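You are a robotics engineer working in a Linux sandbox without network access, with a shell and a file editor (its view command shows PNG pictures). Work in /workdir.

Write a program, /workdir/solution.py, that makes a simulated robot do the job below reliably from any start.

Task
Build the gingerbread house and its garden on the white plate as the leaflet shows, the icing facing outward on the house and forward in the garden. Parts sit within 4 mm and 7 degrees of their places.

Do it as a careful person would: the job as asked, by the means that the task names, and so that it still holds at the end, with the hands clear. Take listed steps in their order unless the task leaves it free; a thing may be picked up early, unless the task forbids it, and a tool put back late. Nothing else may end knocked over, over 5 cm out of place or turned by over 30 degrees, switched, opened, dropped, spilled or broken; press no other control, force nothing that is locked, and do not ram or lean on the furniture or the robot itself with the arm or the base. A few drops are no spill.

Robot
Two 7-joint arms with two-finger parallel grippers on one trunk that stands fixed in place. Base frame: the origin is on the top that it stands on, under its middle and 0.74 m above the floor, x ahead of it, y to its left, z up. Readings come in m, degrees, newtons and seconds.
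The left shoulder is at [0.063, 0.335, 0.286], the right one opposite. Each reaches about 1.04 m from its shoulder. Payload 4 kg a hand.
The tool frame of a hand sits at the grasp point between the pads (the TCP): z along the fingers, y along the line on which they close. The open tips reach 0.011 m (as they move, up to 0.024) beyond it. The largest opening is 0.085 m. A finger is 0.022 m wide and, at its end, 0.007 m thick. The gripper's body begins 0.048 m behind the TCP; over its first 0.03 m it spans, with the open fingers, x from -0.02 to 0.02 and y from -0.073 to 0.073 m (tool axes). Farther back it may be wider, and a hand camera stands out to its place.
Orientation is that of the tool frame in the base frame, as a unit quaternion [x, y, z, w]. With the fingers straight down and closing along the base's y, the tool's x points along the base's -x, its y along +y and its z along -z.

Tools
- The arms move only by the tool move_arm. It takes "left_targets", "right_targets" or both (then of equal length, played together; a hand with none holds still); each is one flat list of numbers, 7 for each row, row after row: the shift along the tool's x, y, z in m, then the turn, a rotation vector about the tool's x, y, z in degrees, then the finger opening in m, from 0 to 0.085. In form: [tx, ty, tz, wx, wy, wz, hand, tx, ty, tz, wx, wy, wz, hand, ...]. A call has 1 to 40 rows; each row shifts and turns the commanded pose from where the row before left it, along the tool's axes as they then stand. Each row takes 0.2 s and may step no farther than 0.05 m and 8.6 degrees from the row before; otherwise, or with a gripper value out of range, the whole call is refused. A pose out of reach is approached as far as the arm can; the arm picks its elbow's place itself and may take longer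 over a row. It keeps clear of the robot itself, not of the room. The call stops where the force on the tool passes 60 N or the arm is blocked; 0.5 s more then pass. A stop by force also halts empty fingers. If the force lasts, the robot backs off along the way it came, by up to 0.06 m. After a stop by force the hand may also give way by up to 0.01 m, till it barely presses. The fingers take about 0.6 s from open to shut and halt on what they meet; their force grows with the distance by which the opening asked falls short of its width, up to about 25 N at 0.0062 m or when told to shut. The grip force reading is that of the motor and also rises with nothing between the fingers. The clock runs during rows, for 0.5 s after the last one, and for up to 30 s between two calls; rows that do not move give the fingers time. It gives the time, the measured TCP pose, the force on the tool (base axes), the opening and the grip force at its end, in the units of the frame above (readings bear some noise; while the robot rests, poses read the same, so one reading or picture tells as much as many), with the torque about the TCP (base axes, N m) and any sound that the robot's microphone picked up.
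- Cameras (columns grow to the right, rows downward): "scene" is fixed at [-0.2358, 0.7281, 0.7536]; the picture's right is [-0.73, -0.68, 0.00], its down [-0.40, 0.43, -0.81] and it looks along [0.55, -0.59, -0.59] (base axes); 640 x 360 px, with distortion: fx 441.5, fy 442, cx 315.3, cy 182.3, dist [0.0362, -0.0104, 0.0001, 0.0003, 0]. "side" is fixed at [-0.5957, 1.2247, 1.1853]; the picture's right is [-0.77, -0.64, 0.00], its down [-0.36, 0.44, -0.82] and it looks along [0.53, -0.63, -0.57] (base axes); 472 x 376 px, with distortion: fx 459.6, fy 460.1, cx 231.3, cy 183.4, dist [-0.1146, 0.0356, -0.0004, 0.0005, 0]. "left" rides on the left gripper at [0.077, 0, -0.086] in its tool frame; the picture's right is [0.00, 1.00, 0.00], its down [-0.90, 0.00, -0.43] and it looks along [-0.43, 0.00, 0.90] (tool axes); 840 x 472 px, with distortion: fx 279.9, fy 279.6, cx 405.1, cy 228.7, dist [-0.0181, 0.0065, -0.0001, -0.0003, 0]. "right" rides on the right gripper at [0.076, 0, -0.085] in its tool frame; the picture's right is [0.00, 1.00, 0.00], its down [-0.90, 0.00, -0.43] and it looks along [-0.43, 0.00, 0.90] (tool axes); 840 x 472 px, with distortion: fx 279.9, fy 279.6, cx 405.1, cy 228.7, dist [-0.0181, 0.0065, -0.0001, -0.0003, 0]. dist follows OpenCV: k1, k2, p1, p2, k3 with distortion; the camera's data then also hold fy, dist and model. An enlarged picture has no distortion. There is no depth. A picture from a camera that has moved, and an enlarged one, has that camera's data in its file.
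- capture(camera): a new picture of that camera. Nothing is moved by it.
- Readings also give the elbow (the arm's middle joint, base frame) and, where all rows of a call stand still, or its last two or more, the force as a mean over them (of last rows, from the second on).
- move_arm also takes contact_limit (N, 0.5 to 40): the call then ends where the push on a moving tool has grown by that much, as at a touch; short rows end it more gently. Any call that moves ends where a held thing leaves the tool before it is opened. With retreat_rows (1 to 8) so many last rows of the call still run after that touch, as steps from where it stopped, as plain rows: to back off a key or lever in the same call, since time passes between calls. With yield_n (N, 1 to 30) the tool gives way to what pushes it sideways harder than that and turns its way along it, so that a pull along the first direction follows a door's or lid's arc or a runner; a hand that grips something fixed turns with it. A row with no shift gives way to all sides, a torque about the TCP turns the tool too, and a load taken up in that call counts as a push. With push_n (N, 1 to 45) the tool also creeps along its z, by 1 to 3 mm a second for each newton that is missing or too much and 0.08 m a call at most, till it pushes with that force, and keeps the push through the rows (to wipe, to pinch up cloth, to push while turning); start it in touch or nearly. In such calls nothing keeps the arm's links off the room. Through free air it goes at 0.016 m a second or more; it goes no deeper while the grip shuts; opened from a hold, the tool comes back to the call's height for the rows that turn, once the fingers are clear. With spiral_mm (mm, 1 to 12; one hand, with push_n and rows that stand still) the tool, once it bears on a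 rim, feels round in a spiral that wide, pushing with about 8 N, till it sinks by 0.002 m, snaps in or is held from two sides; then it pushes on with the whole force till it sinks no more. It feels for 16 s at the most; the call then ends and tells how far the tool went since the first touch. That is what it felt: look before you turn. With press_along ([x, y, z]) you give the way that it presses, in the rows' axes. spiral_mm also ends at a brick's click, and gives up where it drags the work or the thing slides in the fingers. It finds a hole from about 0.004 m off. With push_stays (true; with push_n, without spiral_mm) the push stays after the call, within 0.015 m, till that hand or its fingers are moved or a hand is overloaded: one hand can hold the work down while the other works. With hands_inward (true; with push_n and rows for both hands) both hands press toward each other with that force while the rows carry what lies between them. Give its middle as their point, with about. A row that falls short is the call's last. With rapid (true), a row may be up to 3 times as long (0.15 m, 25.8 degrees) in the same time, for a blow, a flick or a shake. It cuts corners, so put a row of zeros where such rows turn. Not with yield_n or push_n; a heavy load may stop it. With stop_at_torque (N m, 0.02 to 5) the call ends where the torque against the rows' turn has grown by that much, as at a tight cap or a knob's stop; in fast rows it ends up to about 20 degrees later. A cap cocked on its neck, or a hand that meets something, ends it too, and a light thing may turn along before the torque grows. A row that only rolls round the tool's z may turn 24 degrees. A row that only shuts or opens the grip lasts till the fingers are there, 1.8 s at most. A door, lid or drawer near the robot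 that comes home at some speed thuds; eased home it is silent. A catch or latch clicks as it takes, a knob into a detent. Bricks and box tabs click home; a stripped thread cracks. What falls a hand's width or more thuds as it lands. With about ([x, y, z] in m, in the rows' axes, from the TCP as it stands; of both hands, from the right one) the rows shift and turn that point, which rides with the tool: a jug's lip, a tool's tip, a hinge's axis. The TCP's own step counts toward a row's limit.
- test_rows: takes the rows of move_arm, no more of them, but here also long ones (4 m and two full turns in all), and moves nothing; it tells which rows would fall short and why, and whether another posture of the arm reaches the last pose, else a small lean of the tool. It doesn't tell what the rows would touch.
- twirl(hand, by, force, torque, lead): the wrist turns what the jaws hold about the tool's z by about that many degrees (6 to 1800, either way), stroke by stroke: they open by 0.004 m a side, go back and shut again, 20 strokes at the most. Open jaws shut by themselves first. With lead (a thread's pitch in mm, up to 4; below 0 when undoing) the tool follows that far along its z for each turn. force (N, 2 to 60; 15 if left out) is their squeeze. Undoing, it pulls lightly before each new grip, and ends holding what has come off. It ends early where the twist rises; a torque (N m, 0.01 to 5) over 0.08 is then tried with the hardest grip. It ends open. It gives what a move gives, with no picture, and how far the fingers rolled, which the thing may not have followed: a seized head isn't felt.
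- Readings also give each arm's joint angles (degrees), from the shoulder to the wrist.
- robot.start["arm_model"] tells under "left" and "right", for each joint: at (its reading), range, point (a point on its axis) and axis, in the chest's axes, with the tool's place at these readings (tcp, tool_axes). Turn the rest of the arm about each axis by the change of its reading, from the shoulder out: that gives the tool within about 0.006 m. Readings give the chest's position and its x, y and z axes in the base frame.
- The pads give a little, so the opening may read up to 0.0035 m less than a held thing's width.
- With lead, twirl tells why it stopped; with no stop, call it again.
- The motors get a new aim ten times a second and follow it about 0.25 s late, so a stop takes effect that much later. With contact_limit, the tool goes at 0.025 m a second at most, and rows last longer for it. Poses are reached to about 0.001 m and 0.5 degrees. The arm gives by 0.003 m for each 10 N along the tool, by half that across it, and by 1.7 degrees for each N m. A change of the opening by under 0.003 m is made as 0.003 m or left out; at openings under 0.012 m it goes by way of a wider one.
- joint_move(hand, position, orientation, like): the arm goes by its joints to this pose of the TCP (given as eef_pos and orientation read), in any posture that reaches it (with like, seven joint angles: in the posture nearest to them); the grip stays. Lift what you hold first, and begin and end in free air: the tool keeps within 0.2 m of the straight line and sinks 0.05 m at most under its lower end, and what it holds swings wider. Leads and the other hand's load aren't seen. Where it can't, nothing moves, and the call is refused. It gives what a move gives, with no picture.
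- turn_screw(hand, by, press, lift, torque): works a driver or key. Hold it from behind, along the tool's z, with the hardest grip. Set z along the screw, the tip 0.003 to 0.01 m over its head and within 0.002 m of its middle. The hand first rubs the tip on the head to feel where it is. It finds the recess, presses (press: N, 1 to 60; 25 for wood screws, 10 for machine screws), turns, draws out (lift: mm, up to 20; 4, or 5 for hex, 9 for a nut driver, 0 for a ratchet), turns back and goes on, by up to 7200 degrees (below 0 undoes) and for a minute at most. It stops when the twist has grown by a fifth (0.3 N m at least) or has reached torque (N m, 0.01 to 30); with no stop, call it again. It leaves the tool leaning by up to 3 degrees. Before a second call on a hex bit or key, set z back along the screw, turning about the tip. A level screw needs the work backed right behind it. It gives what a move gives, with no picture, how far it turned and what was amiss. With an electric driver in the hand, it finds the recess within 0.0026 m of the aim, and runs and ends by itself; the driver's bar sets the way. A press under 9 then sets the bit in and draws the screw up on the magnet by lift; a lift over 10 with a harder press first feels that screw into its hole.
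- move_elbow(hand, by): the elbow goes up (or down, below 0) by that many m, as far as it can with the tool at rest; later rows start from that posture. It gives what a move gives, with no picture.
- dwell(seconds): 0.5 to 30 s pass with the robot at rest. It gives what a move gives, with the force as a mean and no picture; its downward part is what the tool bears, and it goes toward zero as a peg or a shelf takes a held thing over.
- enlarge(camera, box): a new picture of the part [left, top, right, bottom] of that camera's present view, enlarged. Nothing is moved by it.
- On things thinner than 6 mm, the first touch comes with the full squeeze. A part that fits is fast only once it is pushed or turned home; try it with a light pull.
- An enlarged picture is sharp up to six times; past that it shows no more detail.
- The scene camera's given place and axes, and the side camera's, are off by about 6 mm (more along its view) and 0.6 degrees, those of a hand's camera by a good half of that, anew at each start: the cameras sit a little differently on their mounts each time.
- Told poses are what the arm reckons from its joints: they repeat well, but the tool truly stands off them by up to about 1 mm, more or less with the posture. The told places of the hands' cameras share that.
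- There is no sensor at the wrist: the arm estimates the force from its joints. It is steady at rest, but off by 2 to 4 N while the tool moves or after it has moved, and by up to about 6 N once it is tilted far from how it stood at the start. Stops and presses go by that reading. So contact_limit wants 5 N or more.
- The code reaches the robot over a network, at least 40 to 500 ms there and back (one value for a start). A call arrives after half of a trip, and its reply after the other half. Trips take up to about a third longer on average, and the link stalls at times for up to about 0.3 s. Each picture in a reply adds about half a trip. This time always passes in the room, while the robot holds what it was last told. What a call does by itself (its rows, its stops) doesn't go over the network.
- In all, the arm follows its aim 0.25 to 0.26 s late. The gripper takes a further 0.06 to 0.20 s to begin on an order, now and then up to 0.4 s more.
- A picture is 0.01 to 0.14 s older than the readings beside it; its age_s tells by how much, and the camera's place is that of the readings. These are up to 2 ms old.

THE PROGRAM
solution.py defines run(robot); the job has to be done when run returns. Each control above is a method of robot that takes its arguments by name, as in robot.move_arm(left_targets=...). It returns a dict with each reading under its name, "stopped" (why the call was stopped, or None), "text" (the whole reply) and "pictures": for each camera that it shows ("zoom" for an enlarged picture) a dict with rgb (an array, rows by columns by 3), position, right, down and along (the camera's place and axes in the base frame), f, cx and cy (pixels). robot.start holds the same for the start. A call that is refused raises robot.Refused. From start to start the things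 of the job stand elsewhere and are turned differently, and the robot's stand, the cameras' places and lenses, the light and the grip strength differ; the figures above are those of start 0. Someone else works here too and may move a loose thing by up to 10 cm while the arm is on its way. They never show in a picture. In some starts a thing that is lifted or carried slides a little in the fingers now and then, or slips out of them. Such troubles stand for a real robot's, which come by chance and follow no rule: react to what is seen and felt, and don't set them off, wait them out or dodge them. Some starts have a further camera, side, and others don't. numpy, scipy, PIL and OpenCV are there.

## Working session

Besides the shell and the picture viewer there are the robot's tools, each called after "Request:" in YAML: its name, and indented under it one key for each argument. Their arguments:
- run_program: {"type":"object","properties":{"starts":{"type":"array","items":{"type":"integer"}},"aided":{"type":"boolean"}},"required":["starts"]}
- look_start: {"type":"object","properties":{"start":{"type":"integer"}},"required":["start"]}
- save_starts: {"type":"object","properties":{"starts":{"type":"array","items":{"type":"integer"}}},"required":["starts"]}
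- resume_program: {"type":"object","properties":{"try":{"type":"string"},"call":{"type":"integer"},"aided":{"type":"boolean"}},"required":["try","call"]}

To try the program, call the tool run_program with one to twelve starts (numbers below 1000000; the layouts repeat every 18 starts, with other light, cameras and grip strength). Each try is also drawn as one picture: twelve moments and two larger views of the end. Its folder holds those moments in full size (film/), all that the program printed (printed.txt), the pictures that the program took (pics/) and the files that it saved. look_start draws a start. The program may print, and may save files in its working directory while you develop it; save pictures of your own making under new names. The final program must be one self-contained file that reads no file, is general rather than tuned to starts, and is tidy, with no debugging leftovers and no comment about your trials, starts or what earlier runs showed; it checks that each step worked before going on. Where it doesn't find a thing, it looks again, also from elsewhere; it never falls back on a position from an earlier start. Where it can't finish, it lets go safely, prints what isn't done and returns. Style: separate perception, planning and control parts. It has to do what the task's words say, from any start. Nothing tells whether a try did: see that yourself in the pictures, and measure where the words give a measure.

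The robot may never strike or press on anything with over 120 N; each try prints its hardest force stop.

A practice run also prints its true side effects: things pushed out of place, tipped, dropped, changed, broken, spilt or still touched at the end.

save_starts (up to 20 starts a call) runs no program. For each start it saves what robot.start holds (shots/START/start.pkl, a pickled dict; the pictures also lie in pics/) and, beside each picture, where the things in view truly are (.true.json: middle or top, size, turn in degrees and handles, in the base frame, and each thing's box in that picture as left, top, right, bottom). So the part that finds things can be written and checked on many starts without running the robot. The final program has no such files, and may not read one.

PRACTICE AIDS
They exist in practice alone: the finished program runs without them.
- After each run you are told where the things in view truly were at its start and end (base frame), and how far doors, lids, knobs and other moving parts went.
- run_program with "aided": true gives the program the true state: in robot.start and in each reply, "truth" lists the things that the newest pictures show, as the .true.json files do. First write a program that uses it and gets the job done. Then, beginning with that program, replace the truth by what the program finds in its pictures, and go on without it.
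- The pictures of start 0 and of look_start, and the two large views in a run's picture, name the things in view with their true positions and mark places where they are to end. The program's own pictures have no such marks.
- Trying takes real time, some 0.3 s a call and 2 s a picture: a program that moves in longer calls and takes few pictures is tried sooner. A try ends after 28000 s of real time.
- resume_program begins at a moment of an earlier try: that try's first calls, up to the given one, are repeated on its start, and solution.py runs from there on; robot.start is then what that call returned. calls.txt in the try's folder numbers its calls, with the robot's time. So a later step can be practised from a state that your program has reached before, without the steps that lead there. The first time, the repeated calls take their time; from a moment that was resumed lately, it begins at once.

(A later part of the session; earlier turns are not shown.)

```bash
cd /workdir && for p in "111 155" "116 674" "117 289" "117 771"; do set -- $p; echo "=== $1 $2"; grep -n -B42 "c$2\] REOPEN" runs/033_start$1/log.txt | grep -v "> k\|plate q" | cut -c1-230; done
```

```text
=== 111 155
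95-[ 359 c119]    part q 0.94 [(124, 140), (143, 143)] [-0.28  0.12 -0.49  0.03 -0.49  0.09] from seat [  7.78   0.58 152.7   -0.09  -0.36  -0.15]
100-[ 367 c123]    part q 0.94 [(113, 128), (132, 132)] [ 0.01  0.09  0.41 -0.16 -0.24  0.11] from seat [ 8.13  0.43 27.44  0.08 -0.43  0.02]
105-[ 373 c127]    part q 0.96 [(114, 123), (127, 129)] [-0.07  0.05 -0.25 -0.02  0.17  0.01] from seat [ 0.55 -0.4  14.05 -0.27  0.07  0.  ]
106-[ 377 c128]     h 12.5 lag 0.4 push -0.7 [-0.34  0.49  0.46 -0.27  0.22 -0.08] F [ 0.7 -1.   0. ] g 6.7/3.5
107-[ 378 c129]     h 9.9 lag 0.7 push -0.2 [-0.58  0.44  0.74  0.13 -0.21  0.12] F [ 0.3 -0.4 -0.2] g 6.7/3.9
108-[ 379 c130]     h 7.9 lag 1.2 push 2.2 [-0.07  0.35  1.17 -0.1   0.22 -0.01] F [ 1.1 -2.   2.2] g 6.7/4.1
113-[ 379 c132]    part q 0.91 [(104, 113), (63, 71)] [-2.3  -0.59 -0.45  0.16  3.32 -0.03] from seat [-2.57  0.06  8.92  0.05  3.5  -0.04]
114-[ 379 c132]   enter rise 0.7 far 3.5
115-[ 383 c133]     h 4.5 lag 1.4 push 1.9 [-0.01  0.21  1.36 -0.1   0.18 -0.  ] F [ 0.5 -2.4  4.1] g 7.0/3.6
116-[ 385 c134]     h 0.6 lag 1.7 push 3.5 [-0.81  0.3   1.66  0.06  0.16  0.06] F [ 1.  -2.   5.7] g 6.7/4.0
121-[ 390 c138]    part q 0.98 [(107, 109), (97, 100)] [-5.47  0.21  6.17  0.03  8.78  0.04] from seat [-4.08 -0.06  6.04  0.06  8.78  0.28]
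130-[ 432 c155]    inspect side wall q 0.96 n 333 [-4.   -0.1   6.06 -0.05  8.83  0.3 ]
135:[ 432 c155] REOPEN side wall
=== 116 674
621-[1348 c638]    part q 0.84 [(104, 117), (74, 96)] [-0.28 -0.06  0.2  -0.25 -0.13 -0.3 ] from seat [ -0.59  -0.3  152.93  -0.26  -0.16  -0.32]
626-[1357 c642]    part q 0.87 [(107, 117), (58, 72)] [ 0.08  0.27 -0.05  0.12 -0.17 -0.07] from seat [ 1.04  0.15 27.42 -0.08 -0.42 -0.39]
631-[1362 c646]    part q 0.87 [(108, 117), (66, 84)] [ 0.16 -0.17 -0.18  0.01 -0.03  0.07] from seat [ 0.2  -0.24 14.34 -0.21 -0.12  0.14]
632-[1365 c647]     h 12.5 lag 0.3 push 0.8 [-0.21 -0.42  0.34 -0.28 -0.02  0.21] F [ 0.7  1.4 -1.7] g 6.8/3.0
633-[1367 c648]     h 9.9 lag 0.3 push 1.5 [ 0.35 -0.24  0.34 -0.28 -0.02  0.21] F [ 1.4  1.7 -0.2] g 6.8/2.9
634-[1368 c649]     h 7.9 lag 0.7 push 1.9 [ 0.81 -0.45  0.74 -0.28 -0.02  0.21] F [1.2 2.4 0.2] g 6.8/3.4
639-[1368 c651]    part q 0.81 [(101, 115), (39, 57)] [-1.87  0.57  0.3   0.2   4.12 -0.04] from seat [-0.99  0.1   9.04 -0.09  4.1   0.13]
640-[1368 c651]   enter rise 1.0 far 3.6
641-[1372 c652]     h 4.5 lag 0.7 push 0.5 [ 0.22 -0.33  0.74  0.25  0.08 -0.44] F [-0.2  2.5  0.7] g 6.8/3.1
642-[1373 c653]     h 0.6 lag 1.4 push 2.5 [-1.19 -0.57  1.44  0.08  0.26  0.19] F [0.5 1.1 2.7] g 6.8/3.5
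647-[1377 c657]    part q 0.97 [(90, 90), (73, 78)] [-4.32 -1.02  6.34 -0.49 10.8   0.33] from seat [-4.12 -0.71  6.46 -0.47 10.81  0.33]
656-[1420 c674]    inspect fence q 0.93 n 280 [-3.99 -0.67  6.33 -0.56 10.56  0.19]
661:[1420 c674] REOPEN fence
=== 117 289
252-[ 496 c255]     h 12.5 lag 0.0 push 1.1 [-0.59  0.31  0.01 -0.1  -0.03 -0.19] F [-0.4  0.6  0.7] g 6.8/2.2
253-[ 497 c256]     h 9.9 lag 0.7 push 0.4 [ 0.17  0.    0.71 -0.1  -0.03 -0.19] F [-1.7 -2.9  1.1] g 6.8/2.5
254-[ 498 c257]     h 7.9 lag 0.4 push 0.9 [-0.07 -0.09  0.42 -0.09  0.13 -0.19] F [-1.7 -1.7  1.6] g 6.8/2.6
259-[ 498 c259]    part q 0.92 [(153, 168), (92, 97)] [-4.01 -0.22 -0.01  0.    2.91  0.25] from seat [-4.13 -0.23  8.2  -0.08  3.05  0.08]
260-[ 498 c259]   enter rise 0.4 far 4.9
265-[ 501 c263]    part q 0.83 [(133, 161), (122, 146)] [ 0.58 -0.25  0.02 -0.18  0.04 -0.3 ] from seat [-0.37  0.26 14.58  0.05  0.17 -0.28]
266-[ 503 c264]     h 12.5 lag -0.4 push -0.1 [-0.46 -0.48 -0.42  0.05  0.17 -0.28] F [-2.4 -2.1 -1.4] g 6.8/2.5
267-[ 504 c265]     h 9.9 lag 0.5 push 2.6 [ 0.34 -0.47  0.48  0.06  0.16  0.3 ] F [-0.8 -0.6  1.2] g 7.2/2.5
272-[ 504 c267]    part q 0.92 [(85, 97), (94, 97)] [-2.16 -0.65 -0.71 -0.27  0.64  0.11] from seat [-1.34 -0.85  9.7  -0.22  0.8   0.39]
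273-[ 504 c267]   enter rise 1.8 far 3.4
274-[ 507 c268]     h 4.5 lag 0.4 push 2.2 [-0.05 -0.39  0.41  0.07  0.32  0.28] F [-0.6 -3.7  3.4] g 6.8/2.9
275-[ 508 c269]     h 0.6 lag 1.3 push 0.7 [-0.2  -0.24  1.31  0.06  0.16  0.28] F [-2.2 -1.   1.9] g 6.8/3.2
280-[ 512 c273]    part q 0.92 [(137, 147), (132, 146)] [-11.82  -0.25   6.08  -0.04   7.18   0.23] from seat [-12.06  -0.41   5.96  -0.04   7.17   0.23]
289-[ 539 c289]    inspect door gable q 0.93 n 404 [-11.92  -0.6    6.04  -0.26   7.11  -0.18]
294:[ 539 c289] REOPEN door gable
=== 117 771
727-[1270 c730]    part q 0.93 [(92, 101), (103, 109)] [ 1.08  0.18 -0.03 -0.14  0.07  0.14] from seat [  0.19  -0.01 152.77  -0.33   0.17  -0.11]
732-[1276 c734]    part q 0.91 [(86, 101), (96, 99)] [ 0.08  0.34 -0.39 -0.16  0.   -0.04] from seat [-0.21  0.33 27.81  0.03  0.13  0.26]
737-[1279 c738]    part q 0.96 [(97, 101), (77, 81)] [-1.46 -0.42  0.13  0.01 -0.03  0.1 ] from seat [-0.56  0.27 15.45  0.1  -0.01 -0.07]
738-[1282 c739]     h 12.5 lag 0.2 push -1.5 [-0.53  0.47  0.25  0.1  -0.01 -0.07] F [-0.3 -0.8  0.1] g 6.8/2.3
739-[1283 c740]     h 9.9 lag 0.4 push 1.9 [ 0.7  -0.11  0.45  0.1  -0.01 -0.07] F [-0.6 -1.7  2. ] g 6.8/2.2
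740-[1284 c741]     h 7.9 lag 0.5 push 1.3 [ 0.19 -0.13  0.55  0.1  -0.01 -0.07] F [-0.3 -1.2  1.4] g 6.8/2.8
745-[1284 c743]    part q 0.85 [(76, 92), (43, 48)] [ 1.86 -0.07 -0.01 -0.31 -4.73  0.08] from seat [ 1.99 -0.21  8.22 -0.22 -4.75 -0.  ]
746-[1284 c743]   enter rise 0.5 far 3.4
747-[1286 c744]     h 4.5 lag 0.5 push 0.9 [-0.36 -0.07  0.53  0.09 -0.02 -0.08] F [-1.4 -0.6  2.3] g 6.8/2.3
748-[1288 c745]     h 0.6 lag 1.1 push 0.7 [ 0.68  0.09  1.13  0.09 -0.02 -0.08] F [-1.8 -1.9  2.1] g 6.8/2.7
753-[1291 c749]    part q 0.87 [(86, 102), (59, 64)] [  3.75   0.32   5.64   0.36 -10.33   0.32] from seat [  3.29   0.25   5.79   0.35 -10.33   0.3 ]
755-[1306 c758] REFUSED joint_move it found no way there; nothing moved {'position': array([ 0.15, -0.03,  0.34]), 'like': array([97.46, 19.01,  0.  , 86.23, 25.63, 93.69, -6.71])}
763-[1333 c771]    inspect fence q 0.93 n 279 [  3.55   0.29   5.84   0.12 -10.42   0.3 ]
768:[1333 c771] REOPEN fence
```

```bash
cd /workdir && cat src/s5_control.py
```

```text
# ==================================================================================================
# Control
# ==================================================================================================

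TOUCH = 6.0
WEAK_GRIP = 1.4
GIVE_PER_NEWTON = 0.35 * MM


class Trouble(Exception):
    """A step did not work out."""


class Arm:
    """One arm with its gripper and camera.

    Its aim is the pose that it should have. The pose that the robot is commanded differs from that
    by the error which the arm has shown lately. Its way back leads from the work to free air.
    """

    def __init__(self, robot, side):
        self.robot, self.side = robot, side
        self.kinematics = Kinematics(robot.start, side)
        self.note(robot.start)
        self.start_from(self.pose)
        self.opening, self.held, self.way_back = WIDE_OPEN, None, []
        self.lens = View(robot.start["pictures"][side])
        self.mount, self.correction = inverse(self.pose) @ self.lens.told, np.eye(4)

    def note(self, reply):
        position, orientation, joints, force, self.gap, self.squeeze = (
            reply[f"{self.side}_{name}"]
            for name in ("eef_pos", "orientation", "joint angles", "ft_force", "finger_gap", "gripper_force"))
        self.pose = make_pose(Rotation.from_quat(orientation).as_matrix(), position)
        self.joints, self.force, self.stopped = np.radians(joints), np.array(force), reply["stopped"]
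        noted(self, reply)  #DBG

    def start_from(self, pose):
        self.aim, self.command, self.errors = pose, pose, [np.zeros(6)]

    # ---- Where it is ----

    @property
    def camera(self):
        return self.mount @ self.correction

    @property
    def eye(self):
        return transform(self.pose, self.camera[:3, 3])

    @property
    def carried(self):
        """The held part as it stands in the base frame."""
        return Part(self.held.shape, self.pose @ self.held.pose)

    def in_tool(self):
        return join_balls([hand_balls(self.opening), self.held.balls if self.held else NO_BALLS])

    def balls(self, postures=None):
        """The whole arm with what it holds, as it stands or in all of some postures."""
        postures = self.joints[None] if postures is None else postures
        return join_balls([*self.kinematics.body(postures, self.in_tool()), self.kinematics.column])

    def hand(self, back=1.0):
        """The hand as it stands, from the tips to so far behind the tool's origin."""
        balls = hand_balls(self.gap)
        return move_balls(self.pose, balls[balls[:, 2] > -back])

    # ---- Looking ----

    def look(self, target, radius, blockers=NO_BALLS):
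        """An enlarged view of all that lies within a radius of the target."""
        local = transform(inverse(self.pose @ self.camera), target)
        size = np.array(self.lens.rgb.shape[1::-1])
        scale = self.lens.f / max(local[2], 0.05)
        half = size * np.clip(scale * radius / size[1], 1 / 12, 0.499)
        middle = np.clip(scale * local[:2] + self.lens.middle, half, size - half)
        box = np.round(np.r_[middle - half, middle + half]).astype(int).tolist()
        picture = self.robot.enlarge(camera=self.side, box=box)["pictures"]["zoom"]
        return View(picture, self.correction, join_balls([self.hand(80 * MM), blockers]))

    # ---- Moving ----

    def follow(self, route):
        """Moves through the postures of a route, by the joints; false if the robot finds no way to one of them."""
        for first, last in zip(route, route[1:]):
            count = int(np.ceil(np.degrees(np.abs(last - first)[:6].max()) / 50 + 1e-3))
            for joints in np.linspace(first, last, count + 1)[1:]:
                pose = self.kinematics.forward(joints[None])[0][0]
                try:
                    self.note(self.robot.joint_move(
                        hand=self.side, position=pose[:3, 3].tolist(), like=np.degrees(joints).tolist(),
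                        orientation=Rotation.from_matrix(pose[:3, :3]).as_quat().tolist()))
                except self.robot.Refused:
                    return False
                self.start_from(pose)
                self.check()
                if self.stopped:
                    raise Trouble(f"the {self.side} arm was stopped on its way")
        return True

    def move(self, goal, pace=25 * MM, **options):
        """Moves the tool in a straight line, by so much a row; false if something stopped it."""
        whole = step_of(inverse(self.command) @ goal @ nudge(-np.median(self.errors[-7:], axis=0)))
        count = min(int(max(length(whole[:3]) / pace, np.degrees(length(whole[3:])) / 5)) + 1, 40)
        rows, command = [], self.command
        for share in np.arange(1, count + 1) / count:
            step = step_of(inverse(command) @ self.command @ nudge(share * whole))
            along, about = np.round(step[:3], 4), np.round(np.degrees(step[3:]), 1)
            command = command @ nudge(np.r_[along, np.radians(about)])
            rows.append([*along, *about, self.opening])
        self.play(rows, **options)
        self.aim, self.command = goal, command
        self.errors.append(step_of(inverse(command) @ self.pose))
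        self.check()
        return not self.stopped

    def advance(self, goal, pace=25 * MM, **options):
        """Moves toward the work and remembers the way back."""
        self.way_back.append(self.aim)
        return self.move(goal, pace, **options)

    def feel_toward(self, goal):
        """Advances gently; false at a touch. As the force reading wanders, a touch counts the second time."""
        return self.advance(goal, contact_limit=TOUCH) or self.move(goal, contact_limit=TOUCH)

    def withdraw(self):
        """Goes back the way it came, and up to free air."""
        while self.way_back:
            self.move(self.way_back.pop(), 8 * MM)
        above = aloft(self.aim, self.in_tool())
        if above[2, 3] > self.aim[2, 3] + MM:
            self.move(above, 15 * MM)

    def play(self, rows, **options):
        self.note(self.robot.move_arm(**{f"{self.side}_targets": np.ravel(rows).tolist()}, **options))

    def check(self):
        """Takes note of a stop, of a pose that was not reached and of a load that is lost."""
        if not self.stopped and length((self.pose - self.command)[:3, 3]) > 10 * MM:
            self.stopped = "fell short"
        if self.stopped:
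            self.start_from(self.pose)
        if self.held and "left the tool" in str(self.stopped):
            self.note_loss()

    def note_loss(self):
        name = self.held.shape.name
        self.release()
        raise Trouble(f"the {name} slipped out of the fingers")

    # ---- Gripping ----

    def set_opening(self, *openings):
        self.opening = openings[-1]
        self.play([[0, 0, 0, 0, 0, 0, opening] for opening in openings for _ in range(2)])
        self.check()

    def grip(self, grip):
        """Shuts the fingers by stages; true if they hold.

        The parts are brittle, so the opening asked stays within a millimetre of the narrowest that has been read.
        The jaws stop a little differently each time, so they shut anew until they press about as hard as they can.
        """
        narrowest, touches, misses = grip.width + 2.2 * MM, 0, 0
        for _ in range(24):
            asked = min(grip.width, narrowest) - (0.6 + 0.1 * (misses // 2)) * MM
            asked = max(asked, narrowest - 0.9 * MM, grip.least)
            self.set_opening(asked + 5 * MM, asked)
            log('   grip %.1f -> %.1f %.1f N' % (asked / MM, self.gap / MM, self.squeeze))  #DBG
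            touched = self.squeeze > WEAK_GRIP / 2
            misses = 0 if self.gap < narrowest else misses + (not touched)
            narrowest = min(narrowest, self.gap)
            if narrowest < grip.least - 0.4 * MM:
                break
            square = asked < grip.width - 0.35 * MM or touches > 4
            if square and self.squeeze >= max(grip.firm - 0.3 * touches, WEAK_GRIP):
                return True
            touches += touched
        self.set_opening(grip.width + OPEN_BY)
        return False

    def release(self):
        self.held = None
        self.set_opening(self.gap + OPEN_BY)
```

```bash
cd /workdir && grep -n -B75 -A45 "c641\] REOPEN" runs/033_start111/log.txt | grep -v "plate q" | cut -c1-230
```

```text
554-[1281 c564]    part q 0.87 [(64, 84), (95, 99)] [ 0.6  -0.22  0.02 -0.03 -0.3   0.13] from seat [ 0.54  0.03 14.61  0.09 -0.46 -0.11]
555-[1285 c565]     h 12.5 lag 0.2 push 0.5 [ 0.11 -0.64  0.21 -0.23 -0.1  -0.12] F [ 0.3 -2.3  1.3] g 6.7/2.7
556-[1286 c566]     h 9.9 lag 0.2 push 0.9 [ 0.17 -0.04  0.21 -0.23 -0.1  -0.12] F [-0.5 -1.3  2.2] g 6.7/2.9
557-[1288 c567]     h 7.9 lag 0.3 push 1.4 [ 0.33  0.45  0.31 -0.23 -0.1  -0.12] F [-0.3 -1.4  2.7] g 6.7/2.7
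560-[1288 c569]    > k166_put
561-[1288 c569]    > k167_put
562-[1288 c569]    part q 0.90 [(55, 59), (65, 75)] [ 0.24 -1.59 -0.58 -1.1  -0.57  1.48] from seat [ 0.56 -1.1   7.43 -1.32 -0.68  1.36]
563-[1288 c569]   enter rise -0.3 far 1.4
564-[1292 c570]     h 4.5 lag -0.1 push -1.5 [ 0.1   0.21 -0.09 -0.22 -0.11 -0.12] F [-0.3 -1.1  1.2] g 6.7/2.8
565-[1293 c571]     h 0.6 lag 0.1 push -1.6 [0.04 0.55 0.11 0.12 0.21 0.36] F [-0.3 -2.5  1.1] g 6.7/3.0
568-[1298 c575]    > k168_put
569-[1298 c575]    > k169_put
570-[1298 c575]    part q 0.79 [(67, 83), (76, 97)] [ 0.27 -0.93  0.24 -0.81 -1.1   1.78] from seat [ 0.45 -0.87  0.2  -0.8  -1.11  1.77]
571-[1307 c578] STATE 9
572-[1307 c578] == yellow lollipop by left cost 2.1
573-[1334 c586]    > k170_pick
574-[1334 c586]   pick look q 1.00 n 48 [ 0.91  0.31  0.01 -0.    0.   -0.  ]
575-[1337 c588]    > k171_pick
576-[1337 c588]   pick look q 0.96 n 50 [-0.21 -0.07  0.02  0.   -0.    0.  ]
577-[1341 c590]   at grasp [ 0.16  0.09  0.14 -0.07  0.15 -0.03]
578-[1343 c591]    grip 24.8 -> 24.8 0.1 N
579-[1345 c592]    grip 23.9 -> 24.1 0.1 N
580-[1348 c593]    grip 23.2 -> 23.3 0.9 N
581-[1350 c594]    grip 22.7 -> 23.7 0.8 N
582-[1352 c595]    grip 22.7 -> 23.3 2.4 N
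583-[1357 c597]   lifted gap 23.3 force 2.4
584-[1372 c603]   watcher True [ 0.   -0.21  0.16]
587-[1372 c605]    > k172_put
588-[1372 c605]    > k173_put
589-[1372 c605]    part q 0.62 [(57, 82), (56, 99)] [ 1.35  1.54  0.55  0.18  0.28 -0.13] from seat [  1.18   1.2  150.63   0.28   0.44  -0.13]
592-[1380 c609]    > k174_put
593-[1380 c609]    > k175_put
594-[1380 c609]    part q 0.73 [(64, 76), (57, 90)] [-0.76 -0.8   0.55 -0.68  1.04 -0.15] from seat [-0.78 -1.6  27.98 -0.9   1.07  0.01]
597-[1386 c613]    > k176_put
598-[1386 c613]    > k177_put
599-[1386 c613]    part q 0.75 [(61, 78), (65, 89)] [-0.11 -0.23  0.06 -0.12 -0.04 -0.36] from seat [-0.38 -0.08 14.33 -0.24  0.25 -0.33]
600-[1390 c614]     h 12.5 lag -0.3 push -1.2 [-0.43 -0.21 -0.37 -0.24  0.25 -0.33] F [ 1.7 -0.8  1. ] g 23.3/2.8
601-[1392 c615]     h 9.9 lag 0.4 push -0.1 [ 0.36 -0.77  0.41 -0.12 -0.34 -0.  ] F [ 0.2 -0.4  0.9] g 23.3/2.3
602-[1393 c616]     h 7.9 lag -0.6 push -1.7 [-0.27 -0.4  -0.64  0.13  0.18  0.06] F [ 0.3 -1.3 -0.7] g 23.3/2.6
605-[1393 c618]    > k178_put
606-[1393 c618]    > k179_put
607-[1393 c618]    part q 0.75 [(50, 68), (54, 71)] [ 0.22  1.27  0.55  1.28 -0.24 -0.35] from seat [-0.19  0.99  7.84  1.4  -0.06 -0.28]
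608-[1393 c618]   enter rise -0.1 far 0.8
609-[1397 c619]     h 4.5 lag 0.5 push 2.7 [-0.22  0.79  0.49  0.12  0.18  0.07] F [ 0.8 -0.2  2. ] g 23.3/2.2
610-[1398 c620]     h 0.6 lag 0.8 push 4.8 [-0.13 -0.16  0.79  0.12  0.18  0.07] F [ 0.5 -0.6  4.1] g 23.3/2.4
613-[1403 c624]    > k180_put
614-[1403 c624]    > k181_put
615-[1403 c624]    part q 0.79 [(48, 48), (74, 107)] [-2.61  6.22  1.44  1.53  2.54 -0.14] from seat [-2.71  6.13  1.31  1.53  2.55 -0.13]
616-[1422 c632]    > k182_view
617-[1428 c635]    > k183_view
618-[1434 c638]    > k184_view
619-[1441 c641]    > k185_view
624-[1441 c641]    inspect yellow lollipop q 0.79 n 309 [ -0.6   -6.06   1.29  -2.91   2.5  149.85]
625-[1441 c641]    > k186_inspect
626-[1441 c641]    > k187_inspect
627-[1441 c641]    > k188_inspect
628-[1441 c641]    > k189_inspect
629:[1441 c641] REOPEN yellow lollipop
630-[1441 c641] STATE 9
631-[1441 c641] == yellow lollipop by right cost 0.0
632-[1466 c646]    > k190_pick
633-[1466 c646]   pick look q 0.63 n 65 [-0.45  0.56 -0.03  0.04 -0.02 -0.89]
634-[1469 c648]    > k191_pick
635-[1469 c648]   pick look q 0.58 n 72 [-0.01  0.07 -0.    0.1  -0.05 -2.18]
636-[1473 c650]   at grasp [ 0.19 -0.01  0.1  -0.11 -0.29  0.1 ]
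637-[1475 c651]    grip 24.8 -> 25.2 0.1 N
638-[1477 c652]    grip 24.3 -> 24.4 0.0 N
639-[1480 c653]    grip 23.5 -> 24.1 1.2 N
640-[1482 c654]    grip 23.2 -> 24.1 0.3 N
641-[1484 c655]    grip 23.2 -> 24.1 1.6 N
642-[1486 c656]    grip 23.2 -> 24.1 1.2 N
643-[1489 c657]    grip 23.2 -> 24.1 0.4 N
644-[1491 c658]    grip 23.2 -> 23.7 1.1 N
645-[1493 c659]    grip 22.9 -> 24.1 1.3 N
646-[1495 c660]    grip 22.9 -> 23.7 2.5 N
647-[1500 c662]   lifted gap 23.7 force 2.3
648-[1509 c666]   watcher True [0.   0.22 0.25]
651-[1509 c668]    > k192_put
652-[1509 c668]    > k193_put
653-[1509 c668]    part q 0.79 [(94, 108), (62, 89)] [ 2.7  -5.36 -0.7  -5.31 -2.86 -1.36] from seat [  2.46  -6.   149.96  -5.27  -2.95  -1.34]
656-[1517 c672]    > k194_put
657-[1517 c672]    > k195_put
658-[1517 c672]    part q 0.83 [(82, 108), (61, 64)] [-0.43 -0.35  1.26  0.33 -0.1  -0.6 ] from seat [-0.38  0.09 28.56  0.29 -0.17 -0.67]
661-[1522 c676]    > k196_put
662-[1522 c676]    > k197_put
663-[1522 c676]    part q 0.89 [(93, 109), (62, 65)] [-0.39 -0.65 -2.83 -1.27  1.02  0.4 ] from seat [ 0.26 -0.67 12.   -1.43  0.98  0.31]
666-[1526 c679]    > k198_put
667-[1526 c679]    > k199_put
668-[1526 c679]    part q 0.93 [(100, 108), (58, 62)] [ 0.32  0.46  2.08  1.17 -0.99 -0.97] from seat [ 0.43  0.56 16.8   1.09 -0.84 -0.73]
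669-[1530 c680]     h 12.5 lag 0.1 push 1.2 [ 0.54 -0.73  0.08  0.06 -0.12 -0.1 ] F [ 0.2 -0.6  1.6] g 23.7/2.4
670-[1532 c681]     h 9.9 lag -0.2 push -0.9 [ 0.43 -0.23 -0.22  0.06 -0.12 -0.1 ] F [ 0.8 -0.5  0.7] g 23.7/2.2
671-[1533 c682]     h 7.9 lag -0.3 push -0.1 [ 0.55 -0.5  -0.32  0.06 -0.12 -0.1 ] F [ 1.  -2.1  1.5] g 23.7/2.1
674-[1533 c684]    > k200_put
```

```bash
cd /workdir && cat src/s2_kit.py && cat dev/near.py && cat dev/mont.py && cat dev/ed.py
```

```text
# ==================================================================================================
# The kit: its shapes and the leaflet's plan
# ==================================================================================================

THICKNESS = 6.9 * MM
SKIN = THICKNESS / 2
TRAY_FLOOR = 5.0 * MM
HOLDER_HEIGHT = 12.0 * MM
PLATE_TOP = 16.0 * MM
SLOT_DEPTH = 11.5 * MM
BALL_RADIUS = 11.7 * MM
BALL_HEIGHT = 61.5 * MM
KNOB_HEIGHT = 16.0 * MM
CANDY_RADIUS = 5.5 * MM
CANDY_RESTS = 15.5 * MM


def mirrored(right_half):
    """A counter-clockwise outline from its right half, given in millimetres from the bottom up."""
    left_half = [(-x, z) for x, z in reversed(right_half) if x > 0]
    return np.array(list(right_half) + left_half) * MM


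def arc(x, z, radius, first, last):
    return [(x + radius * np.cos(a), z + radius * np.sin(a)) for a in np.radians(span(first, last, 15))]


def disc(radius):
    return np.array(arc(0, 0, radius, 0, 360)[:-1]) * MM


def rectangle(width, height):
    return mirrored([(width / 2, -height / 2), (width / 2, height / 2)])


def walk(outline, pitch):
    """Points along an outline that keep off its corners, with their outward normals."""
    points, normals = [], []
    for first, last in zip(outline, np.roll(outline, -1, axis=0)):
        count = max(1, int(np.linalg.norm(last - first) / pitch))
        points += [first + (last - first) * (i + 0.5) / count for i in range(count)]
        normals += [unit(np.array([last[1] - first[1], first[0] - last[0]]))] * count
    return np.array(points), np.array(normals)


def sight_normals(points, tangents, outward, eye):
    """Normals of the planes through the eye and an edge, pointing to the edge's outer side."""
    normals = unit(np.cross(tangents, points - eye))
    return normals * np.sign(dot(normals, outward))[:, None]


class Prism:
    """An outline in the x-z plane of its frame, extruded evenly along y."""
    CELL = 0.25 * MM

    def __init__(self, outline, depth, colour, frame=np.eye(4)):
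        self.half, self.colour, self.frame = depth / 2, colour, frame
        self.corners = np.insert(outline, 1, 0.0, axis=1)
        self.sides = unit(np.roll(self.corners, -1, axis=0) - self.corners)
        self.rim, self.rim_normals = (np.insert(a, 1, 0.0, axis=1) for a in walk(outline, 2 * MM))
        self.origin = outline.min(0) - 2 * self.CELL
        cells = (outline - self.origin) / self.CELL
        mask = np.zeros(np.ceil(cells.max(0)[::-1]).astype(int) + 3, np.uint8)
        cv2.fillPoly(mask, [np.round(cells * 16).astype(np.int32)], 1, shift=4)
        self.inset = cv2.distanceTransform(mask, cv2.DIST_L2, 3) * self.CELL

    def contains(self, points, margin=0.0):
        local = transform(inverse(self.frame), points)
        cell = np.round((local[..., ::2] - self.origin) / self.CELL).astype(int)
        cell = np.clip(cell, 0, np.array(self.inset.shape[::-1]) - 1)
        return (self.inset[cell[..., 1], cell[..., 0]] > margin) & (np.abs(local[..., 1]) < self.half)

    def face(self, margin, pitch=3 * MM):
        """Points of the middle plane that keep a margin from the outline."""
        low, high = self.corners.min(0), self.corners.max(0)
        points = transform(self.frame, grid(span(low[0], high[0], pitch), [0.0], span(low[2], high[2], pitch)))
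        return points[self.contains(points, margin)]

    def balls(self):
        radius = self.inset.max()
        if radius < self.half:
            ends = self.half - radius
            return as_balls(transform(self.frame, grid([0.0], span(-ends, ends, 3 * MM), [0.0])), radius)
        border = transform(self.frame, (self.rim - self.half * self.rim_normals)[::2])
        return as_balls(np.vstack([self.face(self.half + MM, 4.5 * MM), border]), self.half)

    def contour(self, eye):
        """Points of the edges between a seen and an unseen face, with their sight normals."""
        eye, y_axis = transform(inverse(self.frame), eye), np.array([0.0, 1.0, 0.0])
        points, tangents, outward = [], [], []
        side_seen = dot(eye - self.rim, self.rim_normals) > 0
        for sign in (-1, 1):
            face_seen = sign * eye[1] > self.half
            normals = self.rim_normals[side_seen != face_seen]
            points.append(self.rim[side_seen != face_seen] + sign * self.half * y_axis)
            tangents.append(np.cross(normals, y_axis))
            outward.append(normals if face_seen else np.tile(sign * y_axis, (len(normals), 1)))
        seen = dot(eye - self.corners, np.cross(y_axis, self.sides)) > 0
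        before = np.roll(self.sides, 1, axis=0)
        convex = np.cross(before, self.sides)[:, 1] < 0
        across = span(MM - self.half, self.half - MM, 1.6 * MM)[:, None] * y_axis
        for i in np.flatnonzero(convex & (seen != np.roll(seen, 1))):
            points.append(self.corners[i] + across)
            tangents.append(np.tile(y_axis, (len(across), 1)))
            outward.append(np.tile(before[i] - self.sides[i], (len(across), 1)))
        points = np.vstack(points)
        normals = sight_normals(points, np.vstack(tangents), np.vstack(outward), eye)
        return transform(self.frame, points), normals @ self.frame[:3, :3].T


class Ball:
    def __init__(self, centre, radius, colour):
        self.centre, self.radius, self.colour = np.array(centre), radius, colour

    def contains(self, points):
        return np.linalg.norm(points - self.centre, axis=-1) < self.radius

    def balls(self):
        return as_balls(self.centre, self.radius)

    def contour(self, eye):
        sine = self.radius / np.linalg.norm(eye - self.centre)
        axes = np.linalg.svd((eye - self.centre)[None])[2][1:]
        around = np.array(arc(0, 0, 1, 0, 360)[:-1] + arc(0, 0, 1, 7.5, 352.5)) @ axes
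        normals = sine * unit(eye - self.centre) + np.sqrt(1 - sine ** 2) * around
        return self.centre + self.radius * normals, normals


class Shape:
    """A part in its own frame: x along it, z up from its foot, the icing toward -y."""

    def __init__(self, name, *solids, foot=0.0, studs=NO_BALLS):
        self.name, self.solids, self.foot = name, solids, foot
        self.balls = join_balls([studs] + [solid.balls() for solid in solids])
        self.centre = (self.balls[:, :3].min(0) + self.balls[:, :3].max(0)) * [0, 0.5, 0.5]

    def contains(self, points):
        return np.any([solid.contains(points) for solid in self.solids], axis=0)

    def contours(self, eye):
        """For each colour, the points of the silhouette and their sight normals."""
        reach = np.geomspace(0.7, 90, 22) * MM
        for solid in self.solids:
            points, normals = solid.contour(eye)
            beside = points + 0.7 * MM * normals
            rays = beside[:, None] + np.r_[-reach, reach][:, None] * unit(eye - beside)[:, None]
            free = ~self.contains(rays).any(1)
            yield solid.colour, points[free], normals[free]


class Plate:
    """The building plate: its origin is the middle of its top, and its front is toward -y."""
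    name = "plate"
    HALF, WHITE_SIDE = np.array([125.0, 100.0]) * MM, 11.1 * MM
    SLOTS = [(0, 74.5, 100.7, 7.3), (0, -18.5, 100.7, 7.3), (-46.5, 28, 7.6, 69), (46.5, 28, 7.6, 69),
             (-96, 50, 21, 7.6), (96, 50, 21, 7.6), (-73, -78, 57, 7.6), (73, -78, 57, 7.6), (0, -78, 31, 7.6)]
    HOLES = [(-98, -20), (98, -20)]

    def __init__(self):
        cuts = [rectangle(w, h) + np.array([x, y]) * MM for x, y, w, h in self.SLOTS]
        cuts += [disc(3.25)[::2] + np.array(hole) * MM for hole in self.HOLES]
        points, normals = walk(mirrored([self.HALF * [1, -1] / MM, self.HALF / MM]), 3 * MM)
        straight = (self.HALF - np.abs(points)).max(1) > 22 * MM
        edges = [(points[straight], normals[straight])] + [walk(cut[::-1], 2 * MM) for cut in cuts]
        self.rim, self.rim_normals = (np.insert(np.vstack(a), 2, 0.0, axis=1) for a in zip(*edges))
        self.outer, self.centre = np.arange(len(self.rim)) < straight.sum(), np.zeros(3)

    def contours(self, eye):
        """The edges of the white top. Where a white side is seen, its upper and its lower edge take turns."""
        facing, odd = self.outer * dot(unit(eye - self.rim), self.rim_normals), np.arange(len(self.rim)) % 2 > 0
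        for colour, depth, chosen in (("white", 0.0, facing < 0.02), ("top to side", 0.0, (facing > 0.12) & odd),
                                      ("side to base", self.WHITE_SIDE, (facing > 0.12) & ~odd)):
            points, outward = self.rim[chosen] - depth * UP, self.rim_normals[chosen]
            yield colour, points, sight_normals(points, np.cross(outward, UP), outward, eye)


def biscuit(name, right_half):
    return Shape(name, Prism(mirrored(right_half), THICKNESS, "biscuit"), foot=right_half[0][0] * MM)


def lollipop(colour):
    stick = Prism(disc(2.75), 52 * MM, "stick", shift(z=26 * MM) @ turn("x", 90))
    return Shape(colour + " lollipop", Ball((0, 0, BALL_HEIGHT), BALL_RADIUS, colour), stick)


GABLE_OUTLINE = [(50, 0), (50, 66), (35, 81), (40.3, 86.3), (40.8, 89.7), (33.7, 96.8), (30.3, 96.3), (25, 91),
                 (0, 116)]
PLATE = Plate()
WINDOW_GABLE = biscuit("window gable", GABLE_OUTLINE)
DOOR_GABLE = biscuit("door gable", GABLE_OUTLINE)
WALL = biscuit("side wall", [(34, 0), (34, 11.5), (42, 11.5), (42, 64)])
TREE = biscuit("tree", [(10, 0), (10, 22), (24, 22), (11, 40), (19, 40), (7, 57), (13.5, 57), (0, 76)])
MAN = biscuit("gingerbread man", [(15, 0), (15, 13), (14.7, 17), (9, 33), (9, 37), *arc(17, 43, 6, -90, 90),
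                                  (9, 49), (9, 51), (6.2, 51), *arc(0, 59.5, 10.5, -45, 75), (0, 70)])
FENCE = biscuit("fence", [(28, 0), (28, 11.5), (36, 11.5), (36, 34.5), (28.8, 41), (21.6, 34.5), (14.4, 41),
                          (7.2, 34.5), (0, 41)])
ROOF = Shape("roof", Prism(rectangle(128, 82), THICKNESS, "biscuit"),
             Prism(disc(8.5), KNOB_HEIGHT, "red", shift(y=-SKIN - KNOB_HEIGHT / 2)),
             studs=as_balls([(-25 * MM, -SKIN - MM, 0), (25 * MM, -SKIN - MM, 0)], 3.5 * MM))
CANDY = Shape("candy stick", Prism(disc(CANDY_RADIUS / MM), 110 * MM, "striped", turn("z", 90)))
RED_LOLLIPOP, YELLOW_LOLLIPOP = lollipop("red"), lollipop("yellow")
UPRIGHT_BISCUITS = (WINDOW_GABLE, DOOR_GABLE, WALL, TREE, MAN, FENCE)
LOLLIPOPS = (RED_LOLLIPOP, YELLOW_LOLLIPOP)


@dataclass(eq=False)
class Place:
    """Where a part belongs in the plate's frame, the way out of there and how deep it engages.

    A part comes down a little aside of its place where it has to pass close to a neighbour. It is lined up
    where it hangs clear of the rim by enough to be seen well, and it is let go a short drop above its place.
    """
    shape: Shape
    pose: np.ndarray
    way_out: np.ndarray
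    depth: float
    aside: tuple = (0.0, 0.0, 0.0)
    clear: float = 3 * MM
    drop: float = 0.6 * MM

    def holds(self, pose):
        """Whether a part with this pose in the plate's frame is seated. A lollipop leans a little in its hole."""
        off = inverse(self.pose) @ pose
        along, across, upright = np.diag(off)[:3]
        if self.shape in LOLLIPOPS:
            return length(off[:3, 3]) < 3.2 * MM and upright > np.cos(np.radians(8))
        cosine = {CANDY: abs(along), ROOF: min(abs(along), across)}.get(self.shape, min(along, across, upright))
        moved = length(transform(off, self.shape.centre) - self.shape.centre)
        return moved < 3.2 * MM and cosine > np.cos(np.radians(5))


def slot(shape, x, y, yaw=0, aside=(0, 0)):
    pose = shift(x * MM, y * MM, -SLOT_DEPTH) @ turn("z", yaw)
    return Place(shape, pose, UP, SLOT_DEPTH, (aside[0] * MM, aside[1] * MM, 0.0))


def roof_side(yaw):
    frame = shift(y=28 * MM, z=-SLOT_DEPTH) @ turn("z", yaw)
    pose = frame @ shift(y=-30 * MM, z=86 * MM) @ turn("x", -45) @ shift(y=-SKIN)
    return Place(ROOF, pose, -pose[:3, 1], 10.3 * MM, drop=MM)


RIDGE = Place(CANDY, shift(y=28 * MM, z=121.8 * MM - SLOT_DEPTH) @ turn("z", 90), UP, 8 * MM,
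              clear=14 * MM, drop=2.2 * MM)
LEAFLET = [
    [slot(WINDOW_GABLE, 0, 74.5, 180)],
    [slot(WALL, -46.5, 28, -90, (0, -8)), slot(WALL, 46.5, 28, 90, (0, -8))],
    [slot(DOOR_GABLE, 0, -18.5, 0, (0, -6))],
    [roof_side(-90), roof_side(90)],
    [RIDGE],
    [slot(TREE, -96, 50, 0, (-5, 0)), slot(TREE, 96, 50, 0, (5, 0))],
    [slot(YELLOW_LOLLIPOP, 98, -20), slot(RED_LOLLIPOP, -98, -20)],
    [slot(FENCE, -73, -78), slot(FENCE, 73, -78), slot(MAN, 0, -78)],
]
ALL_PLACES = [place for step in LEAFLET for place in step]
BEARING_PLACES = ALL_PLACES[:ALL_PLACES.index(RIDGE)]


@dataclass(eq=False)
class Part:
    """A part that has been seen: its pose, whether its kind and facing are sure, and the way to lift it."""
    shape: Shape
    pose: np.ndarray
    sure: bool = True
    way_out: np.ndarray = field(default_factory=UP.copy)

    @property
    def centre(self):
        return transform(self.pose, self.shape.centre)

    @property
    def balls(self):
        return move_balls(self.pose, self.shape.balls)

    @property
    def lies(self):
        return self.shape not in (ROOF, CANDY) and self.pose[2, 2] < 0.7


import glob,re,sys,collections,numpy as np
tries=collections.defaultdict(list); grips=collections.defaultdict(list)
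for f in sorted(sum((glob.glob('/workdir/runs/%s_*/log.txt'%p) for p in sys.argv[1:]),[])):
    name=None; tag=f.split('/')[-2]; items=[]
    for l in open(f):
        m=re.search(r'== (.*) by',l)
        if m: items.append(dict(name=m.group(1),enter=0,grips=0,first=None))
        if 'enter rise' in l: items[-1]['enter']+=1
        m=re.search(r'grip (\S+) -> (\S+) (\S+) N',l)
        if m:
            items[-1]['grips']+=1; items[-1]['first']=items[-1]['first'] or float(m.group(1))
            if float(m.group(3))>6: print(tag,items[-1]['name'],l.strip())
        m=re.search(r'pick look q (\S+) n (\d+)',l)
        if m and float(m.group(1))<0.6: print(tag,items[-1]['name'],l.strip())
        m=re.search(r'part q (\S+)',l)
        if m and float(m.group(1))<0.5: print(tag,items[-1]['name'],l.strip()[:70])
        m=re.search(r'push (\S+)',l)
        if m and float(m.group(1))>8: print(tag,items[-1]['name'],l.strip()[:60])
        if re.search('TROUBLE|STOPPED|REOPEN|REFUSED|TEXT',l): print(tag,items[-1]['name'] if items else '',l.strip()[:150])
    for it in items:
        k=it['name']+(' (stick)' if 'lolli' in it['name'] and (it['first'] or 99)<10 else '')
        tries[k].append(it['enter']); grips[k].append(it['grips'])
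for k in tries: print('%-24s'%k,'entry tries',dict(sorted(collections.Counter(tries[k]).items())),'grip cycles med %d max %d'%(np.median(grips[k]),max(grips[k])))
import sys, cv2, numpy as np
def mont(files,out,cols=2,w=840):
    a=[]
    for f in files:
        im=cv2.imread(f) if isinstance(f,str) else f
        im=cv2.resize(im,(w,int(round(im.shape[0]*w/im.shape[1]))),interpolation=cv2.INTER_AREA)
        if isinstance(f,str): cv2.putText(im,f.split('/')[-1][:-4],(4,16),0,0.5,(0,255,255),1)
        a.append(im)
    h=max(x.shape[0] for x in a); a=[np.pad(x,((0,h-x.shape[0]),(0,0),(0,0))) for x in a]
    while len(a)%cols: a.append(np.zeros_like(a[0]))
    cv2.imwrite(out,np.vstack([np.hstack(a[i:i+cols]) for i in range(0,len(a),cols)]))
if __name__=='__main__':
    mont(sys.argv[3:],'/workdir/v/a.png',int(sys.argv[1]),int(sys.argv[2]))
def sub(p, pairs):
    p='/workdir/src/'+p; s=open(p).read()
    for a,b in pairs:
        assert s.count(a)==1,(p,a,s.count(a))
        s=s.replace(a,b)
    open(p,'w').write(s)
def between(p,a,b,new):
    p='/workdir/src/'+p; s=open(p).read(); i=s.index(a); j=s.index(b,i); open(p,'w').write(s[:i]+new+s[j:])
```

```bash
cd /workdir && d=runs/033_start111 && ls $d | head -20; python3 dev/mont.py 3 560 $d/k178_put.jpg $d/k179_put.jpg $d/k180_put.jpg $d/k181_put.jpg $d/k186_inspect.jpg $d/k187_inspect.jpg $d/k188_inspect.jpg $d/k189_inspect.jpg $d/k191_pick.jpg
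```

```text
calls.txt
film
film.png
k001_view.jpg
k001_view.pkl
k002_view.jpg
k002_view.pkl
k003_view.jpg
k003_view.pkl
k004_view.jpg
k004_view.pkl
k005_view.jpg
k005_view.pkl
k006_view.jpg
k006_view.pkl
k007_view.jpg
k007_view.pkl
k008_view.jpg
k008_view.pkl
k009_view.jpg
```

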